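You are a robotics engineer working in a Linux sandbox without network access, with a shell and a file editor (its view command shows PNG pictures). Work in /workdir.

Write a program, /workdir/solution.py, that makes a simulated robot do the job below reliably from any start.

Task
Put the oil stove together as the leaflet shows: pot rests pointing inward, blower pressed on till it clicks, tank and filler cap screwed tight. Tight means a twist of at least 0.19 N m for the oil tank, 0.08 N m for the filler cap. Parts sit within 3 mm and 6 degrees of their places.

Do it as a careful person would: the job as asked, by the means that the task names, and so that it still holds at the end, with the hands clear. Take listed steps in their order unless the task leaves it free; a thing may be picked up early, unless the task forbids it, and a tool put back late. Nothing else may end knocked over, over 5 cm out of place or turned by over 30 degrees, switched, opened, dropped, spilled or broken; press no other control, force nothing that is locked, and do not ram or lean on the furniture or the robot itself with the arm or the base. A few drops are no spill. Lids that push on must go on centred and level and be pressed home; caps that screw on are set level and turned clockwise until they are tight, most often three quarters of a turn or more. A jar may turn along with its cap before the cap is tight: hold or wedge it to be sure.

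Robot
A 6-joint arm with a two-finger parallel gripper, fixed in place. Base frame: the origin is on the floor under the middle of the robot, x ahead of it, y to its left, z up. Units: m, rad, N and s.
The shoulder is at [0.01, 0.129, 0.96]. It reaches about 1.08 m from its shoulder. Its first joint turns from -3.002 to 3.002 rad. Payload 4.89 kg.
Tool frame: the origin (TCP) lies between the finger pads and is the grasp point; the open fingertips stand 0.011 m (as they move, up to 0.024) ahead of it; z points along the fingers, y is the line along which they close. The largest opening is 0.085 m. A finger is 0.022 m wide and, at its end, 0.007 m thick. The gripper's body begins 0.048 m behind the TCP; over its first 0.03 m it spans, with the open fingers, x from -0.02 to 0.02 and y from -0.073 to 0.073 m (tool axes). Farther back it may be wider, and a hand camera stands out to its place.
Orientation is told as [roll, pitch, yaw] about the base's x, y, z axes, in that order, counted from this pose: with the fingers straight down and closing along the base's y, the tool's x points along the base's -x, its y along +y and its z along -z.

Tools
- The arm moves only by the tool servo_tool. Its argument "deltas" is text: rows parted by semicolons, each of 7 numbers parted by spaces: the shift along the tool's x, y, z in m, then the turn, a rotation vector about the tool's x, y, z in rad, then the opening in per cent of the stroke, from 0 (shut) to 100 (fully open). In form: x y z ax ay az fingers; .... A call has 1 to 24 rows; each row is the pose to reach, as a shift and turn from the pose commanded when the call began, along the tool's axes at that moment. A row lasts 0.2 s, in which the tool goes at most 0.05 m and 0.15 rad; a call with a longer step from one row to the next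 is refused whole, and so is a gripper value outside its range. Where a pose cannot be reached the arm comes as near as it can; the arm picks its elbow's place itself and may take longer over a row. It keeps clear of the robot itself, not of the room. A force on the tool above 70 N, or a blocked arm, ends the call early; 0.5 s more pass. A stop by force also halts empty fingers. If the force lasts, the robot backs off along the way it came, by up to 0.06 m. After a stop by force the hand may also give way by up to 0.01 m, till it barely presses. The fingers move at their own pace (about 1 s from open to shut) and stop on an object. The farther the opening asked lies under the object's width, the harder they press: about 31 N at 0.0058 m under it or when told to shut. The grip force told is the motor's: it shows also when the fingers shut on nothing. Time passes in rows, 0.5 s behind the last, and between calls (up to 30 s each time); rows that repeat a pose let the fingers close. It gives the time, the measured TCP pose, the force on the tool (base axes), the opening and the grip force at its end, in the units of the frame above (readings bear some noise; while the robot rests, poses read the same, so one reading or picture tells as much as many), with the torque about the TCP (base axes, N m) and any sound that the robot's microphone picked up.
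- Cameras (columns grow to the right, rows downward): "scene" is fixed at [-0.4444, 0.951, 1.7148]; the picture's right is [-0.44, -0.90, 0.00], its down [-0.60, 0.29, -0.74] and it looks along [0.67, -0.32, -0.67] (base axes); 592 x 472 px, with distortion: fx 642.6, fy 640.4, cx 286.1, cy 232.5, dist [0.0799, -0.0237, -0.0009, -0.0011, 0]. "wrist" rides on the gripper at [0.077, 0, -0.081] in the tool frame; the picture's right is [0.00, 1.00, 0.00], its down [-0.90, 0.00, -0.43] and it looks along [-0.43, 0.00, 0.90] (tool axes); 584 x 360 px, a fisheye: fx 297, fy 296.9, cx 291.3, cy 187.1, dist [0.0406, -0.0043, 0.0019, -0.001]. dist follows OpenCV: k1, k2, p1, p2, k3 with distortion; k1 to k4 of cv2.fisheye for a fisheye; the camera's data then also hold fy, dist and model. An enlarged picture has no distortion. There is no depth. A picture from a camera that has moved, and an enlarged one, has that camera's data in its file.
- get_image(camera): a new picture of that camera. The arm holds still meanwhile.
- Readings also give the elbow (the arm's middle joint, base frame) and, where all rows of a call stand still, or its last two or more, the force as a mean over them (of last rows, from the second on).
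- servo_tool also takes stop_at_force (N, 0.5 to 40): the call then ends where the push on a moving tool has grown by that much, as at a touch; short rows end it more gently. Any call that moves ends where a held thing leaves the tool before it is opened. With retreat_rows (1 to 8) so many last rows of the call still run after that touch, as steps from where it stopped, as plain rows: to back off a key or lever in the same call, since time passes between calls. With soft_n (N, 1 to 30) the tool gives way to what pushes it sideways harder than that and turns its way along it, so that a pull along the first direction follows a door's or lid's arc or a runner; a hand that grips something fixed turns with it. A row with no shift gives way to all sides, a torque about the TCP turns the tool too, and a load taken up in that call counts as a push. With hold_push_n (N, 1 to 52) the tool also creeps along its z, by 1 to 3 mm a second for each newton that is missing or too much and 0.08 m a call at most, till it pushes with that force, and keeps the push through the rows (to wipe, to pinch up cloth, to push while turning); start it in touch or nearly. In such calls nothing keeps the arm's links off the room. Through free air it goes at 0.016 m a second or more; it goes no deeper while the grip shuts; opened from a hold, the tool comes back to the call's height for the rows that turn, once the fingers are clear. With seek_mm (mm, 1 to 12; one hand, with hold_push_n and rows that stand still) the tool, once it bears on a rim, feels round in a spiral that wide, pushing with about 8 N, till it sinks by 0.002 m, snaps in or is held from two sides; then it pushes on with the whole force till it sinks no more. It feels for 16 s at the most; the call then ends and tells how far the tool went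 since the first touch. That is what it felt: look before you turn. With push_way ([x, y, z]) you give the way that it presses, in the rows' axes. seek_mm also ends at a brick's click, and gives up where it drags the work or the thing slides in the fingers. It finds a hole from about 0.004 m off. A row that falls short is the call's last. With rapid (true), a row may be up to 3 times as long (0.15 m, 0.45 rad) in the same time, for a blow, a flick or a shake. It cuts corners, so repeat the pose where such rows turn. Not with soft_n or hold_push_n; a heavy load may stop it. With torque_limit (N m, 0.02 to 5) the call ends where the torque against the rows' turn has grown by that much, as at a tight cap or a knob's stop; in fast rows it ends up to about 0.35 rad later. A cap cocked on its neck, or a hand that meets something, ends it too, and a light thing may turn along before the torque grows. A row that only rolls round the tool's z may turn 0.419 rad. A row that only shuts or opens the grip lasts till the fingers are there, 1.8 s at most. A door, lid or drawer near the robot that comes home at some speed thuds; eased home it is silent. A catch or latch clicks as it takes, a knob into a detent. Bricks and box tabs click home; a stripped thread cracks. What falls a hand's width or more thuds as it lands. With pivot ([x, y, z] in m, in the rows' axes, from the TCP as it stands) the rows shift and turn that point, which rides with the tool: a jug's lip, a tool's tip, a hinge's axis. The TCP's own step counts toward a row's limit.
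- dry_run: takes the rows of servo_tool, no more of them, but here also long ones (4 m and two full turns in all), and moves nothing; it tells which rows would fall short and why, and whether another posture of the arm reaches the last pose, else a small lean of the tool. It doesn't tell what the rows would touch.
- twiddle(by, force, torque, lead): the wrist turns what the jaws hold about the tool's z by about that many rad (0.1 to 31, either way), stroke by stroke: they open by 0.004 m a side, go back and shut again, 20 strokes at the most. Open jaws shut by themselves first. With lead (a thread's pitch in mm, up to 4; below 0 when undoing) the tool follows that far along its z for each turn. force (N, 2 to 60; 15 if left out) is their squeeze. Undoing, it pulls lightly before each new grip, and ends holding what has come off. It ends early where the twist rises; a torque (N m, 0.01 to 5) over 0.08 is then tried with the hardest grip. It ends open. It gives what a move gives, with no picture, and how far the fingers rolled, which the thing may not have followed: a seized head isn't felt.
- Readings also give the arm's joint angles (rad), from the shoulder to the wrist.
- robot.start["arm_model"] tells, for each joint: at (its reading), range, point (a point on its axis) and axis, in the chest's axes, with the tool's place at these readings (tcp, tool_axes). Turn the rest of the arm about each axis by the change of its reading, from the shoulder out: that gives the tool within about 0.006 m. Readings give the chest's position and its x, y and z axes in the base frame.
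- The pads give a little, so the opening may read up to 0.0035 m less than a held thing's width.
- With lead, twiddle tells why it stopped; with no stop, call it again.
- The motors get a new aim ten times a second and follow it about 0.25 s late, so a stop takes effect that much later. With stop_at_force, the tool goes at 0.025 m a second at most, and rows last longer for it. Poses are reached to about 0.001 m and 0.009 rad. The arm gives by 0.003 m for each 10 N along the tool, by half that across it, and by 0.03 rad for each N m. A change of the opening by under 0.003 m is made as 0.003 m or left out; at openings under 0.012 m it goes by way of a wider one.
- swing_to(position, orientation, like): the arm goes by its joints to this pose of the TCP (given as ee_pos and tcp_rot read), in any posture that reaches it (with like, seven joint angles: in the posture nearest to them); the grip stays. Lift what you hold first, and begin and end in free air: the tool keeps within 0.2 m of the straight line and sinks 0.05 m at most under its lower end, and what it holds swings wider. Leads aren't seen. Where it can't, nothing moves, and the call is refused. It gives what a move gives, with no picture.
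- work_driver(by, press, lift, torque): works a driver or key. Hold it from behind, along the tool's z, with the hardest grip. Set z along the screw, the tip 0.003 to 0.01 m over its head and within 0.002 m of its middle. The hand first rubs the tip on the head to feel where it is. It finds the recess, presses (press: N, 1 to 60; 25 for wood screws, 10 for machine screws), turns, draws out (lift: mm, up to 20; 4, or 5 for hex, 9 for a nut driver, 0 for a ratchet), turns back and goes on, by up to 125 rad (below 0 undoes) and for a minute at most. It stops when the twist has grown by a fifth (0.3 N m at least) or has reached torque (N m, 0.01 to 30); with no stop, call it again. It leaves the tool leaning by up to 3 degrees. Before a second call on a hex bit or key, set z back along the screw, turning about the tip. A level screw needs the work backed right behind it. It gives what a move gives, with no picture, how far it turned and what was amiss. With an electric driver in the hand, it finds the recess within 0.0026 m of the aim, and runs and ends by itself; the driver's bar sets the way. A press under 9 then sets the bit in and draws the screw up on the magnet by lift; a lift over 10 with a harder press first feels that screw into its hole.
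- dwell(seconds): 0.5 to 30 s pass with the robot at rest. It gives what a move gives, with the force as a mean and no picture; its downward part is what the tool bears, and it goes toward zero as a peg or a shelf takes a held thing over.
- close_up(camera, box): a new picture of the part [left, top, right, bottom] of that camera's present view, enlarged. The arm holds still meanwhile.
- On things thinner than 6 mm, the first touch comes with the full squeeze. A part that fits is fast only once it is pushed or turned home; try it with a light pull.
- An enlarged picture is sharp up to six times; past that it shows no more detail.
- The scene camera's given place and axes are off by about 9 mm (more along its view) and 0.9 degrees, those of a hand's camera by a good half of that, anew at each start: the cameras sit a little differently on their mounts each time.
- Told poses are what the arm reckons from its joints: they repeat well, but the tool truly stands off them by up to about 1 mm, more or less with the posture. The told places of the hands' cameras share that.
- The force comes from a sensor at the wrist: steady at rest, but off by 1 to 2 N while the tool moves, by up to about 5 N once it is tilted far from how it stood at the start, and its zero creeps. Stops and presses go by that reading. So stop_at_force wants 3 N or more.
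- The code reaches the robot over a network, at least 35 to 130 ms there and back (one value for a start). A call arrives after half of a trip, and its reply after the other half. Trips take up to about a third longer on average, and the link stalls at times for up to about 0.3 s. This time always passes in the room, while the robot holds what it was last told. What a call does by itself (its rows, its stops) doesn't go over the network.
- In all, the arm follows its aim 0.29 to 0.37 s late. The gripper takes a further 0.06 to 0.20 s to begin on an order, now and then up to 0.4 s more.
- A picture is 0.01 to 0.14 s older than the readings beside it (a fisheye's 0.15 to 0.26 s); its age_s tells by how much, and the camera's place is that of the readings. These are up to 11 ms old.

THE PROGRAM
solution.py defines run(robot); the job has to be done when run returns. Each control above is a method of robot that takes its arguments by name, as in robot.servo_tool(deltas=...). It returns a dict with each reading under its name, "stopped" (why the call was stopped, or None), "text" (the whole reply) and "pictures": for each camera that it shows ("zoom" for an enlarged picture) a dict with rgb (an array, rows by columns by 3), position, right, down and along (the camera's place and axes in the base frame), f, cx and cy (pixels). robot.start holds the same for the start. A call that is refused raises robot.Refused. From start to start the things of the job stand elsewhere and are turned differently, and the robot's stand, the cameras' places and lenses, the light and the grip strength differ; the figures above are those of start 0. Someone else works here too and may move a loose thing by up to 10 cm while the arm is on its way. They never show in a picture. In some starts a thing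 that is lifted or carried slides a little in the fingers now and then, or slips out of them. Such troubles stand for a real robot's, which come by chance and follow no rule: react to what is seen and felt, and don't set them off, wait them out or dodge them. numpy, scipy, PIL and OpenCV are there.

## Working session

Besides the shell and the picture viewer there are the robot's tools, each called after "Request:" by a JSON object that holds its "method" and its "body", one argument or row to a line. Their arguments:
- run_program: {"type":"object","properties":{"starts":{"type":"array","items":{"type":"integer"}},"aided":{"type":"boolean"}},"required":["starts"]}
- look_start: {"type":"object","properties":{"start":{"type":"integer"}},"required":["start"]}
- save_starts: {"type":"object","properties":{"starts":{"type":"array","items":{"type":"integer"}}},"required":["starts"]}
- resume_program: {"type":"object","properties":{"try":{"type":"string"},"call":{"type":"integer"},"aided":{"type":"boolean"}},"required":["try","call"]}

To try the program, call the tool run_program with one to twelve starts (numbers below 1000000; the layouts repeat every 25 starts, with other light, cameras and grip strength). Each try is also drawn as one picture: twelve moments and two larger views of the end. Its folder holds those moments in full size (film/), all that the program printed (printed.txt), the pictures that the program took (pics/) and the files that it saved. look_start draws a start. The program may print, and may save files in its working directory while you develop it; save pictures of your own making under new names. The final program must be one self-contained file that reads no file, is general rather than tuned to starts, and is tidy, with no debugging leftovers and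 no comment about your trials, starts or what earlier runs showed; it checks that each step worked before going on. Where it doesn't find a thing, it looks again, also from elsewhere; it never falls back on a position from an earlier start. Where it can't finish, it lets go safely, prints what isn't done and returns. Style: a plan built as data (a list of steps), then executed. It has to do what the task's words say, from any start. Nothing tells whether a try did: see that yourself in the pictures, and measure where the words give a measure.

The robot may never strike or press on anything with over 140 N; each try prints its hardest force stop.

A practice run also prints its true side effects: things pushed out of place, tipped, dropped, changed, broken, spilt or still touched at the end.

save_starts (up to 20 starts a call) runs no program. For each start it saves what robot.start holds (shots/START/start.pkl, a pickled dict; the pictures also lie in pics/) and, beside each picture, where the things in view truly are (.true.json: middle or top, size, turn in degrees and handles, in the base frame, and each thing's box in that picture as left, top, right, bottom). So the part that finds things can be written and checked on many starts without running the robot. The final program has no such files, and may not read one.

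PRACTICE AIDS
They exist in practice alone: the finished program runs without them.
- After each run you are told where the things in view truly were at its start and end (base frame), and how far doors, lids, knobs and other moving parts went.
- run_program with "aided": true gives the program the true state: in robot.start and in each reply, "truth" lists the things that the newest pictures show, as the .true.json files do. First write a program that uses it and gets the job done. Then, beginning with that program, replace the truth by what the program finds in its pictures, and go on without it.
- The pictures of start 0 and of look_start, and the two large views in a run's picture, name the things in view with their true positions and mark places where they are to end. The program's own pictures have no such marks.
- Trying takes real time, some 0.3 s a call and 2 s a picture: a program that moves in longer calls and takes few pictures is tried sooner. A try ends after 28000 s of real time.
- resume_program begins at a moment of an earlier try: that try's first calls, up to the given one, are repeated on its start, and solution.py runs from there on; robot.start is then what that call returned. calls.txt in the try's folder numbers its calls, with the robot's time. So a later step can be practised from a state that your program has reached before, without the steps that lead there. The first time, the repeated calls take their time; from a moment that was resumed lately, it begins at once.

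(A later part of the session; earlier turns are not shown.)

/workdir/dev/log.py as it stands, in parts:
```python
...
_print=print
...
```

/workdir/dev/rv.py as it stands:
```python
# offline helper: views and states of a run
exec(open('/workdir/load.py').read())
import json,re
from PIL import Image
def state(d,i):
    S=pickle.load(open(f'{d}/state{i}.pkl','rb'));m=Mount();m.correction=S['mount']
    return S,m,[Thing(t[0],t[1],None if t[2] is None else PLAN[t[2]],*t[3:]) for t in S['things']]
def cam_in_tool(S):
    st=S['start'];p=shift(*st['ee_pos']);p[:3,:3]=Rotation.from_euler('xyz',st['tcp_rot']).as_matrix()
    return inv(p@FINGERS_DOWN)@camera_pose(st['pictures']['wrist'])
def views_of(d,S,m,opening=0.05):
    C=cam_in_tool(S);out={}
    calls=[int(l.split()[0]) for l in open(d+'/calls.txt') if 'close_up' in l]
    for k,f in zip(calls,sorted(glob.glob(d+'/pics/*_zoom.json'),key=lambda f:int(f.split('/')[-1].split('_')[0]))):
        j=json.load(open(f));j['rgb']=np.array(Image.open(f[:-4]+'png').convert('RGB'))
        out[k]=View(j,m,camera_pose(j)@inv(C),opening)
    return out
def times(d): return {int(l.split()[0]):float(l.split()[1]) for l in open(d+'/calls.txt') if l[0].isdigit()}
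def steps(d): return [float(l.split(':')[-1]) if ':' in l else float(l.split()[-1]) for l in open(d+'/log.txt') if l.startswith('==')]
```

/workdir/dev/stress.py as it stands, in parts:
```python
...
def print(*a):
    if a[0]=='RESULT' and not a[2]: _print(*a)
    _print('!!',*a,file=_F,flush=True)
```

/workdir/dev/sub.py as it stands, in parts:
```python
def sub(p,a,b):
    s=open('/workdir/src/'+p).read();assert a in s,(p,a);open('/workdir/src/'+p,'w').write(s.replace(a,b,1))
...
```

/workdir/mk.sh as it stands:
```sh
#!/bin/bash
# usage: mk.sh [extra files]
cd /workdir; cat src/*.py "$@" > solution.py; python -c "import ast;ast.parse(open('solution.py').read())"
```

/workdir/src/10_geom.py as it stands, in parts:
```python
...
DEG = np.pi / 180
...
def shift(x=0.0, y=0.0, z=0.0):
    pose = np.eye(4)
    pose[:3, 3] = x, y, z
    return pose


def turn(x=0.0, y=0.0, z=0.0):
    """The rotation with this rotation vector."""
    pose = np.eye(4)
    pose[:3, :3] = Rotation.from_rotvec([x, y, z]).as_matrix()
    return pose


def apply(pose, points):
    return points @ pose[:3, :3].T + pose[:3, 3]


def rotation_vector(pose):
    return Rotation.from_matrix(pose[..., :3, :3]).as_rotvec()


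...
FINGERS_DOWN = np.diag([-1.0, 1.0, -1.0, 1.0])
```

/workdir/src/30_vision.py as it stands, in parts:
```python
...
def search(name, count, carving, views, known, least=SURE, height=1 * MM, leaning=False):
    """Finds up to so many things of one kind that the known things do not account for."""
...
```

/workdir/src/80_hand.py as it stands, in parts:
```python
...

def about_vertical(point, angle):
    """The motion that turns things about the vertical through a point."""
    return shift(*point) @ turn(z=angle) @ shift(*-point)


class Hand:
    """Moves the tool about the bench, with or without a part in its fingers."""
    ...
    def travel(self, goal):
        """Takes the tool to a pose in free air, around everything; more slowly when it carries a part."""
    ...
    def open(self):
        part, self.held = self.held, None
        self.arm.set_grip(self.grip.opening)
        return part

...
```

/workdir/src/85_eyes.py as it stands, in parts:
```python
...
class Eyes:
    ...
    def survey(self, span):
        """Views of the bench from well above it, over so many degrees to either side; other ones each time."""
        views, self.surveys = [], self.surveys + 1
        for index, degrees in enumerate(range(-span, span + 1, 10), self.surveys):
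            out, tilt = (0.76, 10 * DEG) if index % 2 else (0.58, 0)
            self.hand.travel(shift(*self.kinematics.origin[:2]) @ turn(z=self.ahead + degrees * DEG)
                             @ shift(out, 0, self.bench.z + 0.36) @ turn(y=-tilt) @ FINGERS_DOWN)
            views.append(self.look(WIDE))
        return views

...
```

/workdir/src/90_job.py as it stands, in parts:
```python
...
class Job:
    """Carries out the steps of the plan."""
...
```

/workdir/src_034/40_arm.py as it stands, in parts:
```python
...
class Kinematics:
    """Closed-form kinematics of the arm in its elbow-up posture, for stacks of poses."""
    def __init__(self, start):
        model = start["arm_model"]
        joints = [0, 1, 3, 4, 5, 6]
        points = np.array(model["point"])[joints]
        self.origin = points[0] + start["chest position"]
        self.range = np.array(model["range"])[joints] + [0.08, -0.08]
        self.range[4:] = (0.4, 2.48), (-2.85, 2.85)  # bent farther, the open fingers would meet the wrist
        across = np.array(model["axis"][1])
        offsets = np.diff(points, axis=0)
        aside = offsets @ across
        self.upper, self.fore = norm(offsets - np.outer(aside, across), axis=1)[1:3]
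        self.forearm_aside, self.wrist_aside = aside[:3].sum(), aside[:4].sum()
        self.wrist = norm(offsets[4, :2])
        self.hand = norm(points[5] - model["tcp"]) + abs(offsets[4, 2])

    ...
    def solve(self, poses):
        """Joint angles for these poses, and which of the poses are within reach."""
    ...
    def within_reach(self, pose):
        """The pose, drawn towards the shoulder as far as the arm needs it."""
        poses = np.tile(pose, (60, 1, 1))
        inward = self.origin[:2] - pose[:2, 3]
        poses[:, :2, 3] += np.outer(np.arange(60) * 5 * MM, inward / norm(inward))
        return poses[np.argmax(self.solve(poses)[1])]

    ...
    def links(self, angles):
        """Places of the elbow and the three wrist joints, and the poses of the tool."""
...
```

View /workdir/runs/035_start82/film.png

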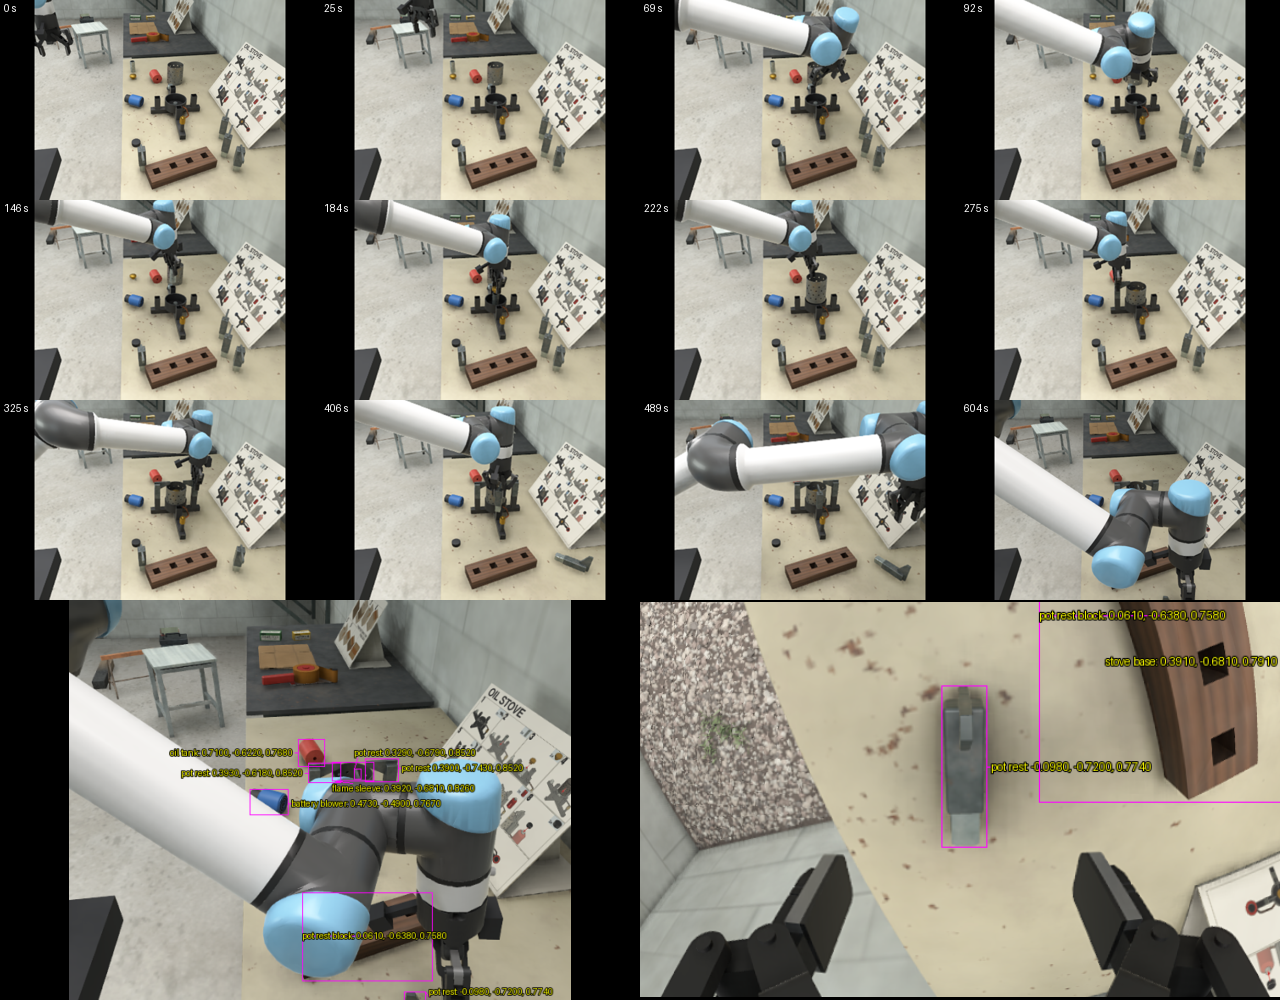

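```bash
cd /workdir && grep -h "robot's body" runs/0*/trace.txt | cut -c1-90 | head -20; grep -l "robot's body" runs/0*/trace.txt; sed -n 132,139p runs/035_start82/trace.txt | cut -c1-130; awk '$2>575 && $2<585' runs/035_start82/calls.txt | cut -c1-150; python - <<'E'
exec(open('dev/rv.py').read())
S,m,T=state('runs/035_start82',6);K=Kinematics(S['start'])
print(K.origin,S['start']['arm_model'],S['start']['chest position'])
p=shift(-.098,-.7064,.8691)@turn(*np.array([137,109.9,-6.8])*DEG);print(K.solve(p),K.links(K.solve(p)[0])[0])
E
```

```text
: 525.8 travel grasp 35  <830.0 -168.1 837.7 mm 88.5 91.4 -51.1 deg> err [78.8 -114 34] 16
: 526.7 withdraw let_go 2  <830.4 -166.7 838.8 mm 88.5 91.4 -51.1 deg> err [1.51 -24.7 -13
: 527.7 withdraw let_go 6  <830.4 -166.3 839.9 mm 88.5 91.4 -51.1 deg> err [1.11e-13 0.4 -
: 149.7 travel survey 9  <-456.7 483.6 1104.6 mm -165.1 65.3 10.1 deg> err [66.3 -3.71 4.9
: 185.1 travel survey 9  <-455.3 483.9 1104.3 mm -164.8 65.0 9.6 deg> err [67.7 -3.41 4.67
: 220.3 travel survey 9  <-454.8 482.2 1104.2 mm -164.9 64.6 9.8 deg> err [68.2 -5.11 4.57
: 255.5 travel survey 9  <-454.9 483.1 1104.2 mm -164.8 64.8 9.9 deg> err [68.1 -4.21 4.57
: 290.2 travel survey 9  <-454.0 483.1 1103.9 mm -164.5 64.9 9.7 deg> err [69 -4.21 4.27] 
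: 325.4 travel survey 9  <-455.3 483.1 1104.8 mm -164.8 64.8 10.2 deg> err [67.7 -4.21 5.1
: 360.1 travel survey 9  <-454.5 483.1 1104.5 mm -164.9 65.2 9.4 deg> err [68.5 -4.21 4.87
: 583.0 travel grasp 10  <-98.0 -706.4 869.1 mm 137.0 109.9 -6.8 deg> err [-17.2 -65.4 31.
: 583.8 withdraw let_go 3  <-97.9 -706.3 869.1 mm 137.1 109.9 -6.7 deg> err [-0.333 -3.09 
: 584.7 withdraw let_go 6  <-98.0 -706.3 870.0 mm 137.1 109.9 -6.7 deg> err [-0.1 1.11e-13
: 587.1 travel circle 10  <-98.0 -706.3 870.0 mm 137.1 109.9 -6.7 deg> err [-9.86 -44 -125
: 588.0 withdraw let_go 3  <-98.0 -706.3 870.0 mm 137.1 109.9 -6.7 deg> err [-0.42 -3.13 -
: 588.9 withdraw let_go 6  <-98.0 -706.3 870.0 mm 137.1 109.9 -6.7 deg> err [0 0 -80] 0.0d
: 590.6 travel circle 10  <-98.0 -706.3 870.0 mm 137.1 109.9 -6.7 deg> err [-9.86 -44.1 -1
: 591.5 withdraw let_go 3  <-98.0 -706.3 870.0 mm 137.1 109.9 -6.7 deg> err [-0.42 -3.13 -
: 592.4 withdraw let_go 6  <-98.0 -706.3 870.0 mm 137.1 109.9 -6.7 deg> err [0 0 -80] 0.0d
: 594.2 travel circle 10  <-98.0 -706.3 870.0 mm 137.1 109.9 -6.7 deg> err [-9.86 -44.1 -1
runs/027_start37/trace.txt
runs/030_start58/trace.txt
runs/035_start82/trace.txt
: 565.7 travel set_down 41  <-95.7 -712.6 794.0 mm -139.8 -113.3 -0.8 deg> err [0.274 0.147 0.372] 0.3deg [1 -0.2 -1.7] [0.03 0.12
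: 568.6 glide set_down 2 {'stop_at_force': 20} <-95.4 -712.9 793.1 mm -140.1 -112.4 -1.4 deg> err [0.394 -0.385 -0.574] 0.5deg [-0
: 570.5 creep set_down 6 {'stop_at_force': 6} <-96.2 -712.3 773.3 mm -139.8 -113.3 -0.8 deg> err [-0.406 0.215 0.626] 0.3deg [0.4 
: 572.8 creep set_down 11 {'stop_at_force': 4} <-96.1 -712.1 769.3 mm -139.8 -113.3 -0.8 deg> err [-0.306 0.415 4.63] 0.3deg [-0.3
: 574.5 open release 1  <-96.2 -712.1 769.4 mm -139.8 -113.3 -0.8 deg> err [-0.1 0 0.1] 0.0deg [-0.38 -0.67 -0.19] [0.11 -0.02 0.0
: 578.6 glide release 17 {'stop_at_force': 20} <-96.1 -712.6 846.6 mm -139.8 -113.3 -0.8 deg> err [0.589 -0.0527 0.207] 0.0deg [0.
: 583.0 travel grasp 10  <-98.0 -706.4 869.1 mm 137.0 109.9 -6.8 deg> err [-17.2 -65.4 31.4] 23.9deg [0.2 -0.4 -0.6] [0.04 0.03 0.
: 583.8 withdraw let_go 3  <-97.9 -706.3 869.1 mm 137.1 109.9 -6.7 deg> err [-0.333 -3.09 -29.8] 0.1deg [0 -0.5 0.1] [0.06 0 0.01]
278 578.6 s servo_tool
279 579.6 s dwell
280 579.7 s close_up
281 583.0 s servo_tool
282 583.8 s servo_tool
283 584.7 s servo_tool
[ 0.0601 -0.0002  0.9601] {'at': [-0.77178, -0.13247, 0.0, 1.97781, 1.84377, 1.57115, -0.77231], 'range': [[-2.96706, 2.96706], [-1.65806, 1.95477], [0.0, 0.0], [0.03491, 2.86234], [-1.15192, 4.76475], [-2.96706, 2.96706], [-3.05433, 3.05433]], 'point': [[0.06, 0.0, 0.0], [0.1562, 0.0989, 0.0], [0.1562, 0.0989, 0.0], [0.0247, 0.0441, 0.4213], [0.2951, -0.219, 0.315], [0.3836, -0.128, 0.315], [0.4552, -0.1976, 0.2148]], 'axis': [[0.0, 0.0, 1.0], [0.6974, 0.7166, 0.0], [0.0, 0.0, 0.0], [0.6974, 0.7166, 0.0], [-0.6974, -0.7166, 0.0], [-0.7166, 0.6974, 0.0017], [-0.0015, 0.0009, -1.0]], 'slides': [False, False, False, False, False, False, False], 'tcp': [0.4549, -0.1975, 0.0727], 'tool_axes': [[-1.0, -0.0005, 0.0015], [-0.0005, 1.0, 0.0009], [-0.0015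, 0.0009, -1.0]]} [0.0001, -0.0002, 0.9601]
(array([[-1.9874,  0.6307,  1.4861,  2.2196,  1.5408, -0.1965]]), array([ True])) [[[-0.0349 -0.2322  1.3033]
  [-0.1705 -0.5385  1.0998]
  [-0.0544 -0.5899  1.0998]
  [-0.0946 -0.6807  1.11  ]]]
```

```bash
cd /workdir && grep -h -m1 "robot's body" runs/027_start37/trace.txt runs/030_start58/trace.txt | cut -c1-400; python - <<'E'
import pickle
for s in range(25):
    S=pickle.load(open(f'/workdir/shots/{s}/start.pkl','rb'));print(s,[round(x,3) for x in S['arm_model']['point'][0]],[round(x,2) for x in S['chest position']],[round(x,2) for x in S['arm_model']['range'][0]],[round(x,2) for x in S['pictures']['scene']['position']],round(S['joint angles'][0],2))
E
cat > dev/e.py <<'E'

def run(robot):
    import re
    job=Job(robot);K=job.bench.kinematics;P=job.arm.pose;q0=K.solve(P)[0][0]
    def dry(poses):
        steps=inv(P)@np.array(poses);rows=np.c_[steps[:,:3,3],rotation_vector(steps),np.full(len(steps),100)]
        return robot.dry_run(deltas='; '.join(' '.join('%.5f'%v for v in r) for r in rows))['text']
    for sign in (-1,1):
        for out,z in (0.4,0.8),(0.55,0.8),(0.72,0.8),(0.9,0.8),(0.55,1.1),(0.76,1.1):
            A=np.linspace(q0[0]+0.2,sign*2.7,24)
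            poses=[shift(*K.origin[:2])@turn(z=a)@shift(out,0,z)@FINGERS_DOWN for a in A]
            try: t=dry(poses)
            except robot.Refused as e: t=str(e)
            m=re.search(r'row (\d+)',t);i=int(m.group(1))-1 if m else None
            _print(sign,out,z,m and (K.solve(poses[i])[0][0][:3].round(2),K.links(K.solve(poses[i])[0])[0][0,0].round(2)),t[:160].replace('\n',' '))
E
./mk.sh dev/log.py dev/e.py
```

```text
: 525.8 travel grasp 35  <830.0 -168.1 837.7 mm 88.5 91.4 -51.1 deg> err [78.8 -114 34] 168.1deg [-2.6 2.3 -3.2] [-0.56 -0.17 0.3] 0.0727 out of reach, approached as far as the arm can: row 1 (row 1: the arm would meet the robot's body; short by 0.005 m and 0.105 rad)
: 149.7 travel survey 9  <-456.7 483.6 1104.6 mm -165.1 65.3 10.1 deg> err [66.3 -3.71 4.97] 4.5deg [-0.6 -0.1 0.6] [0.03 -0.11 0] 0.0851 out of reach, approached as far as the arm can: row 5 (row 5: the arm would meet the robot's body; short by 0.031 m and 0.035 rad)
0 [0.06, 0.0, 0.0] [-0.0, 0.0, 0.96] [-2.97, 2.97] [np.float64(-0.44), np.float64(0.95), np.float64(1.71)] 0.37
1 [0.06, 0.0, 0.0] [0.0, 0.0, 0.96] [-2.97, 2.97] [np.float64(0.78), np.float64(-0.19), np.float64(1.95)] 0.03
2 [0.06, 0.0, 0.0] [-0.0, -0.0, 0.96] [-2.97, 2.97] [np.float64(-0.16), np.float64(0.61), np.float64(1.65)] -0.14
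3 [0.06, 0.0, 0.0] [-0.0, 0.0, 0.96] [-2.97, 2.97] [np.float64(0.95), np.float64(-0.13), np.float64(1.58)] 0.77
4 [0.06, 0.0, 0.0] [-0.0, -0.0, 0.96] [-2.97, 2.97] [np.float64(0.93), np.float64(-0.22), np.float64(1.38)] 0.61
5 [0.06, 0.0, 0.0] [-0.0, 0.0, 0.96] [-2.97, 2.97] [np.float64(0.28), np.float64(0.55), np.float64(1.47)] -1.15
6 [0.06, 0.0, 0.0] [0.0, -0.0, 0.96] [-2.97, 2.97] [np.float64(0.57), np.float64(-0.18), np.float64(1.61)] 1.01
7 [0.06, 0.0, 0.0] [-0.0, 0.0, 0.96] [-2.97, 2.97] [np.float64(1.06), np.float64(-0.19), np.float64(2.0)] -2.02
8 [0.06, 0.0, 0.0] [0.0, 0.0, 0.96] [-2.97, 2.97] [np.float64(-0.1), np.float64(0.61), np.float64(1.67)] 0.41
9 [0.06, 0.0, 0.0] [0.0, 0.0, 0.96] [-2.97, 2.97] [np.float64(0.55), np.float64(-0.42), np.float64(1.47)] 0.15
10 [0.06, 0.0, 0.0] [0.0, 0.0, 0.96] [-2.97, 2.97] [np.float64(0.87), np.float64(0.63), np.float64(1.52)] -0.89
11 [0.06, 0.0, 0.0] [0.0, -0.0, 0.96] [-2.97, 2.97] [np.float64(0.81), np.float64(-0.14), np.float64(1.55)] 0.84
12 [0.06, 0.0, 0.0] [-0.0, 0.0, 0.96] [-2.97, 2.97] [np.float64(-0.11), np.float64(-0.58), np.float64(1.5)] -0.68
13 [0.06, 0.0, 0.0] [0.0, -0.0, 0.96] [-2.97, 2.97] [np.float64(0.02), np.float64(0.71), np.float64(1.64)] 0.26
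14 [0.06, 0.0, 0.0] [0.0, 0.0, 0.96] [-2.97, 2.97] [np.float64(-0.35), np.float64(0.66), np.float64(1.44)] 0.13
15 [0.06, 0.0, 0.0] [0.0, -0.0, 0.96] [-2.97, 2.97] [np.float64(0.79), np.float64(-0.09), np.float64(1.7)] -0.01
16 [0.06, 0.0, 0.0] [0.0, 0.0, 0.96] [-2.97, 2.97] [np.float64(-0.36), np.float64(0.56), np.float64(1.93)] 0.11
17 [0.06, 0.0, 0.0] [-0.0, -0.0, 0.96] [-2.97, 2.97] [np.float64(0.96), np.float64(0.38), np.float64(1.5)] -1.33
18 [0.06, 0.0, 0.0] [-0.0, -0.0, 0.96] [-2.97, 2.97] [np.float64(-0.2), np.float64(0.84), np.float64(1.41)] 0.64
19 [0.06, 0.0, 0.0] [0.0, 0.0, 0.96] [-2.97, 2.97] [np.float64(-0.17), np.float64(0.55), np.float64(1.57)] -0.35
20 [0.06, 0.0, 0.0] [0.0, -0.0, 0.96] [-2.97, 2.97] [np.float64(0.43), np.float64(-0.36), np.float64(1.42)] 0.92
21 [0.06, 0.0, 0.0] [-0.0, -0.0, 0.96] [-2.97, 2.97] [np.float64(0.75), np.float64(-0.32), np.float64(1.42)] 0.87
22 [0.06, 0.0, 0.0] [-0.0, 0.0, 0.96] [-2.97, 2.97] [np.float64(0.58), np.float64(-0.06), np.float64(1.65)] 1.16
23 [0.06, 0.0, 0.0] [0.0, -0.0, 0.96] [-2.97, 2.97] [np.float64(0.89), np.float64(-0.3), np.float64(1.48)] 0.91
24 [0.06, 0.0, 0.0] [0.0, -0.0, 0.96] [-2.97, 2.97] [np.float64(0.81), np.float64(-0.35), np.float64(1.49)] 0.7
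```

Request:
{"method": "run_program", "body": {
  "starts": [7,0],
  "aided": true
}}

```text
start 7: the program ran to its end; ended at 1 s after 12 calls; force stops 0; side effects: none; picture: runs/036_start7/film.png
truly, at the start (base frame, m): stove base middle [0.391, -0.681, 0.791], turned 179.0 degrees; air riser middle [0.831, -0.496, 0.775], turned 126.0 degrees; brass burner head middle [0.74, -0.494, 0.753], turned -178.0 degrees; flame sleeve middle [0.671, -0.732, 0.794], turned -13.0 degrees; pot rest middle [0.121, -0.821, 0.795], turned 145.0 degrees; pot rest middle [0.212, -0.845, 0.795], turned 148.0 degrees; pot rest middle [0.02, -0.818, 0.795], turned -20.0 degrees; pot rest middle [0.057, -0.508, 0.795], turned 3.0 degrees; battery blower middle [0.473, -0.49, 0.767], turned -121.0 degrees; oil tank middle [0.71, -0.622, 0.768], turned 10.0 degrees; filler cap middle [0.201, -0.489, 0.747], turned -82.0 degrees; pot rest block middle [0.061, -0.638, 0.758], turned -75.0 degrees
truly, at the end (base frame, m): stove base middle [0.391, -0.681, 0.791], turned 179.0 degrees; air riser middle [0.831, -0.496, 0.775], turned 126.0 degrees; brass burner head middle [0.74, -0.494, 0.753], turned -178.0 degrees; flame sleeve middle [0.671, -0.732, 0.794], turned -13.0 degrees; pot rest middle [0.121, -0.821, 0.795], turned 145.0 degrees; pot rest middle [0.212, -0.845, 0.795], turned 148.0 degrees; pot rest middle [0.02, -0.818, 0.795], turned -20.0 degrees; pot rest middle [0.057, -0.508, 0.795], turned 3.0 degrees; battery blower middle [0.473, -0.49, 0.767], turned -121.0 degrees; oil tank middle [0.71, -0.622, 0.768], turned 10.0 degrees; filler cap middle [0.201, -0.489, 0.747], turned -82.0 degrees; pot rest block middle [0.061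, -0.638, 0.758], turned -75.0 degrees
-1 0.4 0.8 (array([-2.17,  0.18,  2.42]), array([ 0.02, -0.07,  1.38])) would fall short: row 1, 2, 3, 4, 5, 6, 7, 8, 9, 10, 11, 12, 13, 14, 15, 16, 17, 18, 19, 20, 21, 22, 23, 24 (row 1: the arm would meet the robot's body; short b
-1 0.55 0.8 (array([-2.07,  0.44,  2.  ]), array([-0.02, -0.16,  1.34])) would fall short: row 1, 2, 3, 4, 5, 6, 7, 8, 9, 10, 11, 12, 13, 14, 15, 16, 17, 18, 19, 20, 21, 22, 23, 24 (row 1: the arm would meet the robot's body; short b
-1 0.72 0.8 (array([-2.01,  0.75,  1.45]), array([-0.06, -0.26,  1.27])) would fall short: row 1, 2, 3, 4, 5, 6, 7, 8, 9, 10, 11, 12, 13, 14, 15, 16, 17, 18, 19, 20, 21, 22, 23, 24 (row 1: the arm would meet the robot's body; short b
-1 0.9 0.8 (array([-2.62,  1.24,  0.47]), array([-0.29, -0.21,  1.1 ])) would fall short: row 18, 19, 20, 21, 22, 23, 24 (row 18: the arm would meet the robot's body; short by 0.004 m and 0.0 rad; no clear posture reaches the last p
-1 0.55 1.1 (array([-2.07,  0.1 ,  1.57]), array([ 0.05, -0.04,  1.38])) would fall short: row 1, 2, 3, 4, 5, 6, 7, 8, 9, 10, 11, 12, 13, 14, 15, 16, 17, 18, 19, 20, 21, 22, 23, 24 (row 1: the arm would meet the robot's body; short b
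-1 0.76 1.1 (array([-2.  ,  0.65,  0.8 ]), array([-0.04, -0.24,  1.3 ])) would fall short: row 1, 2, 3, 4, 5, 6, 7, 8, 9, 10, 11, 12, 13, 14, 15, 16, 17, 18, 19, 20, 21, 22, 23, 24 (row 1: the arm would meet the robot's body; short b
1 0.4 0.8 (array([-2.17,  0.18,  2.42]), array([ 0.02, -0.07,  1.38])) would fall short: row 1, 2, 3, 4, 5, 6, 7, 8, 9, 10, 11, 12, 13, 14, 15, 16, 17, 18, 19, 20, 21, 22, 23, 24 (row 1: the arm would meet the robot's body; short b
1 0.55 0.8 (array([-2.07,  0.44,  2.  ]), array([-0.02, -0.16,  1.34])) would fall short: row 1, 2, 3, 4, 5, 6, 7, 8, 9, 10, 11, 12, 13, 14, 15, 16, 17, 18, 19, 20, 21, 22, 23, 24 (row 1: the arm would meet the robot's body; short b
1 0.72 0.8 (array([-2.01,  0.75,  1.45]), array([-0.06, -0.26,  1.27])) would fall short: row 1, 2, 23, 24 (row 1: the arm would meet the robot's body; short by 0.22 m and 1.484 rad; no clear posture reaches the last pose from here)
1 0.9 0.8 None 1.57122 is not a number from -1.5 to 1.5
1 0.55 1.1 (array([-2.07,  0.1 ,  1.57]), array([ 0.05, -0.04,  1.38])) would fall short: row 1, 2, 3, 4, 5, 6, 7, 8, 9, 10, 11, 12, 13, 14, 15, 16, 17, 18, 19, 20, 21, 22, 23, 24 (row 1: the arm would meet the robot's body; short b
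1 0.76 1.1 None 1.51771 is not a number from -1.5 to 1.5

start 0: the program ran to its end; ended at 1 s after 12 calls; force stops 0; side effects: none; picture: runs/036_start0/film.png
truly, at the start (base frame, m): stove base middle [0.525, 0.53, 0.791], turned -45.0 degrees; air riser middle [0.301, 0.508, 0.775], turned -93.0 degrees; brass burner head middle [0.297, 0.662, 0.753], turned -58.0 degrees; flame sleeve middle [0.474, 0.929, 0.794], turned -157.0 degrees; pot rest middle [0.78, 0.203, 0.795], turned -69.0 degrees; pot rest middle [0.65, 0.653, 0.795], turned -173.0 degrees; pot rest middle [0.584, 0.25, 0.795], turned -86.0 degrees; pot rest middle [0.742, 0.415, 0.795], turned -113.0 degrees; battery blower middle [0.396, 0.807, 0.767], turned -130.0 degrees; oil tank middle [0.253, 0.882, 0.768], turned 147.0 degrees; filler cap middle [0.503, 0.331, 0.747], turned 176.0 degrees
truly, at the end (base frame, m): stove base middle [0.525, 0.53, 0.791], turned -45.0 degrees; air riser middle [0.301, 0.508, 0.775], turned -93.0 degrees; brass burner head middle [0.297, 0.662, 0.753], turned -58.0 degrees; flame sleeve middle [0.474, 0.929, 0.794], turned -157.0 degrees; pot rest middle [0.78, 0.203, 0.795], turned -69.0 degrees; pot rest middle [0.65, 0.653, 0.795], turned -173.0 degrees; pot rest middle [0.584, 0.25, 0.795], turned -86.0 degrees; pot rest middle [0.742, 0.415, 0.795], turned -113.0 degrees; battery blower middle [0.396, 0.807, 0.767], turned -130.0 degrees; oil tank middle [0.253, 0.882, 0.768], turned 147.0 degrees; filler cap middle [0.503, 0.331, 0.747], turned 176.0 degrees
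  ]), array([-0.  , -0.17,  1.34])) would fall short: row 17, 18, 19, 20, 21, 22, 23, 24 (row 17: the arm would meet the robot's body; short by 0.028 m and 0.052 rad; no clear posture reaches the 
-1 0.72 0.8 (array([-2.18,  0.75,  1.45]), array([-0.1 , -0.24,  1.27])) would fall short: row 19, 20, 21, 22, 23, 24 (row 19: the arm would meet the robot's body; short by 0.081 m and 0.105 rad; no clear posture reaches the last pos
-1 0.9 0.8 (array([-2.71,  1.24,  0.47]), array([-0.3 , -0.18,  1.1 ])) would fall short: row 23, 24 (row 23: the arm would meet the robot's body; short by 0.084 m and 0.105 rad; no clear posture reaches the last pose from here)
-1 0.55 1.1 (array([-2.09,  0.1 ,  1.57]), array([ 0.04, -0.04,  1.38])) would fall short: row 18, 19, 20, 21, 22, 23, 24 (row 18: the arm would meet the robot's body; short by 0.054 m and 0.105 rad; another posture of the arm reache
-1 0.76 1.1 (array([-2.02,  0.66,  0.8 ]), array([-0.05, -0.24,  1.3 ])) would fall short: row 18, 19, 20, 21, 22, 23, 24 (row 18: the arm would meet the robot's body; short by 0.029 m and 0.035 rad; no clear posture reaches the last
1 0.4 0.8 (array([2.27, 0.18, 2.42]), array([0.01, 0.05, 1.38])) would fall short: row 23, 24 (row 23: the arm would meet the robot's body; short by 0.037 m and 0.087 rad; no clear posture reaches the last pose from here; it 
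1 0.55 0.8 (array([2.27, 0.44, 2.  ]), array([-0.06,  0.14,  1.34])) would fall short: row 22, 23, 24 (row 22: the arm would meet the robot's body; short by 0.045 m and 0.087 rad; no clear posture reaches the last pose from here)
1 0.72 0.8 (array([2.24, 0.75, 1.45]), array([-0.12,  0.22,  1.27])) would fall short: row 21, 22, 23, 24 (row 21: the arm would meet the robot's body; short by 0.047 m and 0.07 rad; no clear posture reaches the last pose from he
1 0.9 0.8 (array([2.18, 1.24, 0.47]), array([-0.18,  0.33,  1.1 ])) would fall short: row 20, 21, 22, 23, 24 (row 20: the arm would meet the robot's body; short by 0.03 m and 0.035 rad; no clear posture reaches the last pose fro
1 0.55 1.1 (array([2.18, 0.1 , 1.57]), array([0.03, 0.03, 1.38])) would fall short: row 21, 22, 23, 24 (row 21: the arm would meet the robot's body; short by 0.016 m and 0.035 rad; another posture of the arm reaches the last p
1 0.76 1.1 (array([2.25, 0.66, 0.8 ]), array([-0.11,  0.2 ,  1.3 ])) would fall short: row 21, 22, 23, 24 (row 21: the arm would meet the robot's body; short by 0.053 m and 0.07 rad; no clear posture reaches the last pose from he
```

```bash
cd /workdir && cat > /tmp/p3.py <<'E'
from sub import *
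sub('40_arm.py','''        self.range[4:] = (0.4''','''        self.range[0] = -1.95, 2.1  # turned farther, the shoulder would meet the robot's body
        self.range[4:] = (0.4''')
sub('40_arm.py','''        """The pose, drawn towards the shoulder as far as the arm needs it."""
''','''        """The pose, drawn to the front and towards the shoulder as far as the arm needs it."""
        yaw = self.solve(pose)[0][0, 0]
        pose = about_vertical(self.origin, np.clip(yaw, *self.range[0] * 0.995) - yaw) @ pose
''')
blk='''def about_vertical(point, angle):
    """The motion that turns things about the vertical through a point."""
    return shift(*point) @ turn(z=angle) @ shift(*-point)


'''
sub('80_hand.py',blk,'')
sub('10_geom.py','def apply(',blk+'def apply(')
sub('85_eyes.py','''            self.hand.travel(shift(*self.kinematics.origin[:2]) @ turn(z=self.ahead + degrees * DEG)
                             @ shift(out, 0, self.bench.z + 0.36) @ turn(y=-tilt) @ FINGERS_DOWN)
''','''            pose = (shift(*self.kinematics.origin[:2]) @ turn(z=self.ahead + degrees * DEG)
                    @ shift(out, 0, self.bench.z + 0.36) @ turn(y=-tilt) @ FINGERS_DOWN)
            self.hand.travel(self.kinematics.within_reach(pose))
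''')
E
PYTHONPATH=dev python /tmp/p3.py && python tp.py 7 17 12 && dev/sum.sh runs/035_start{78,79,80,81,83,84,85}; awk '/^== oil/{f=1} /^== filler/{f=0} f' runs/035_start83/log.txt | grep -e ^move -e ^lost -e ^found -e ^twist -e ^wring -e '^put'| cut -c1-150
```

```text
7 True ri10>10| he0>0| sl10>10| po0>0| po0>0| po0>0| po0>0| bl33>60| ta41>60, ta0>0(315)| ca0>0(315)| 1503 29s
17 True ri10>10| he0>0| sl0>0| po0>0| po0>0| po0>0| po60>30| bl50>40| ta60>30(300)| ca0>0(300)| 1347 20s
12 True ta41>33, ri0>0| he0>0| sl0>0| po0>0| po0>0| po0>0| po0>0| bl41>60| ta60>30(285)| ca0>0(315)| 1451 39s
runs/035_start78: 207 lines; 
      1 !! burner head into the riser: the head is not as it was
      1 !! The stove is put together.
runs/035_start79: 197 lines; 
      1 !! oil tank screwed onto the valve: the tank is not as it was
      1 !! The stove is put together.
runs/035_start80: 191 lines; 
      1 !! The stove is put together.
runs/035_start81: 189 lines; 
      1 !! The stove is put together.
runs/035_start83: 457 lines; lost <500.8 903.3 811.0 mm 104.4 15.9 -137.2 deg> stopped in row 11: t;lost <437.8 955.2 791.9 mm 118.9 16.0 -118.6 deg> None 0.0483 heard: s;
      2 !! oil tank screwed onto the valve: the tank slipped out of the fingers
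      1 !! The stove is put together.
runs/035_start84: 200 lines; pushed <1.4 0.5 39.5 mm 0.0 -0.4 -0.0 deg> [-3.03 -0.64 5.03] ;
      1 !! The stove is put together.
runs/035_start85: 186 lines; 
      1 !! The stove is put together.
move True <402.5 968.3 766.2 mm -122.5 -30.6 126.3 deg> <-6.2 0.0 74.8 mm 0.0 150.0 0.0 deg> <454.3 462.9 833.8 mm -0.1 0.1 178.5 deg>
lost <500.8 903.3 811.0 mm 104.4 15.9 -137.2 deg> stopped in row 11: the held thing left the tool; the commanded pose is now the measured one 0.046 he
found tank False <437.5 954.6 766.3 mm 119.0 16.3 -118.9 deg>
move True <437.5 954.6 766.3 mm 119.0 16.3 -118.9 deg> <-6.2 0.0 74.8 mm 0.0 150.0 0.0 deg> <454.3 462.9 833.8 mm -0.1 0.1 178.5 deg>
lost <437.8 955.2 791.9 mm 118.9 16.0 -118.6 deg> None 0.0483 heard: snap
found tank False <427.8 948.0 765.5 mm 119.0 16.2 -119.0 deg>
move True <427.8 948.0 765.5 mm 119.0 16.2 -119.0 deg> <-6.2 0.0 74.8 mm 0.0 150.0 0.0 deg> <454.3 462.9 833.8 mm -0.1 0.1 178.5 deg>
wring 4.974 <454.4 463.5 838.7 mm 0.3 -0.0 99.2 deg> [1.4 0.5 -4] [-0.06 0.16 0.16] stopped in row 12: the torque grew by the amount a
twist 0.04847 heard: snap
wring 4.974 <454.3 463.9 833.8 mm 0.2 -0.1 98.2 deg> [0.9 1.2 -0.5] [0.01 0.12 0.07] stopped in row 12: the torque grew by the amount a
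twist 0.0379 heard: snap
wring 4.974 <454.9 463.6 832.9 mm 0.4 -0.5 105.4 deg> [0.9 1.3 -0.5] [-0.05 0.1 0.03] stopped in row 11: the torque grew by the amount a
twist 0.06366 heard: snap
wring 4.974 <454.0 463.4 833.5 mm 0.9 -0.1 105.0 deg> [0.5 1.3 -0.6] [-0.04 0.1 0.06] stopped in row 11: the torque grew by the amount a
twist 0.05103 heard: snap
wring 4.974 <454.5 464.6 833.7 mm 0.7 -0.6 105.6 deg> [1 1.3 -0.7] [0.03 0.08 0.05] stopped in row 11: the torque grew by the amount a
twist 0.01981 heard: snap
wring 4.974 <453.9 463.9 833.4 mm 1.0 -0.3 110.1 deg> [-0.1 -0.2 -1.2] [0.02 0.06 0.04] stopped in row 11: the torque grew by the amount a
twist 0.02854 heard: snap
wring 4.974 <454.3 464.0 833.7 mm 0.7 -0.4 104.6 deg> [0.6 1.1 -0.3] [-0.07 0.07 0.08] stopped in row 11: the torque grew by the amount a
twist 0.0522 heard: snap
wring 4.974 <454.5 463.3 833.2 mm 0.3 -0.2 111.0 deg> [-0.3 1.3 -0.7] [-0.03 0.05 0.02] stopped in row 10: the torque grew by the amount a
twist 0.0504 heard: snap
wring 4.974 <454.2 464.2 833.2 mm 0.6 -0.6 142.1 deg> [-3.1 0.9 -1.2] [0.01 -0.28 -0.31] stopped in row 6: the torque grew by the amount as
twist 0.7229 heard: snap
```

```bash
cd /workdir && grep -il crack runs/*/trace.txt runs/*/printed.txt; for f in runs/03[0-5]*/log.txt; do awk '/^==/{s=$2} /^twist/{t[s]=$2;n[s]++} END{printf "%s(%d)/%s(%d) ",t["oil"],n["oil"],t["filler"],n["filler"]}' $f; done; echo; awk '/^== oil/{f=1} /^== filler/{f=0} f' runs/035_start83/log.txt | tail -12 | cut -c1-170; grep 'wring' runs/035_start83/trace.txt | head -3 | cut -c1-420
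```

```text
0.56(1)/0.3599(1) 0.35(5)/0.2399(1) (0)/(0) 0.9479(1)/0.2496(1) (0)/(0) 0.4614(1)/0.2898(1) (0)/(0) (0)/(0) (0)/(0) (0)/(0) (0)/(0) (0)/(0) (0)/(0) (0)/(0) (0)/(0) (0)/(0) (0)/(0) 0.6273(1)/0.2301(2) (0)/(0) (0)/(0) (0)/(0) (0)/(0) 0.69(1)/0.3761(1) 0.3403(1)/0.29(1) 0.6601(1)/(0) 0.7201(1)/0.28(1) (0)/(0) 0.5998(1)/(0) 0.6383(1)/0.15(2) 0.54(1)/0.2703(1) 0.3598(1)/0.2989(1) 0.3935(1)/0.3397(1) (0)/(0) 0.7229(9)/0.3399(1) 0.4303(1)/0.3318(1) 0.3613(1)/0.2401(1) 
snug -0.1468
snug -0.1028
twist 0.0504 heard: snap
again <-0.2 0.1 0.1 mm 0.1 -0.2 0.1 deg>
gripped 0.0548 0.056
wring 4.974 <454.2 464.2 833.2 mm 0.6 -0.6 142.1 deg> [-3.1 0.9 -1.2] [0.01 -0.28 -0.31] stopped in row 6: the torque grew by the amount as
again <0.1 -0.1 -0.4 mm -0.5 0.2 -0.1 deg>
gripped 0.0548 0.056
snug 0.7011
twist 0.7229 heard: snap
carrier [0.82 0.852 0.858] 233 <0.3 -0.0 -0.2 mm -0.0 -0.0 -0.0 deg> #74
seated tank [0.901 0.871] <0.1 -0.1 0.2 mm -0.1 -0.2 -0.0 deg> #75
: 650.5 push wring 41 {'hold_push_n': 4, 'torque_limit': 0.28500000000000003} <455.9 456.7 918.7 mm -119.8 101.8 32.6 deg> err [-0.825 -13.5 0] 154.0deg [1.4 0.5 -4] [-0.06 0.16 0.16] 0.0548 stopped in row 12: the torque grew by the amount asked; the commanded pose is now the measured one
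: 701.6 push wring 41 {'hold_push_n': 4, 'torque_limit': 0.28500000000000003} <455.5 457.1 913.8 mm -118.8 102.7 32.2 deg> err [-0.841 -12.9 -0.2] 155.3deg [0.9 1.2 -0.5] [0.01 0.12 0.07] 0.0552 stopped in row 12: the torque grew by the amount asked; the commanded pose is now the measured one
: 748.3 push wring 41 {'hold_push_n': 4, 'torque_limit': 0.28500000000000003} <456.8 456.4 912.9 mm -125.6 95.3 34.3 deg> err [-0.618 -14.4 -0.2] 147.7deg [0.9 1.3 -0.5] [-0.05 0.1 0.03] 0.0552 stopped in row 11: the torque grew by the amount asked; the commanded pose is now the measured one
```

```bash
cd /workdir && ./mk.sh dev/log.py
```

```text
(no output)
```

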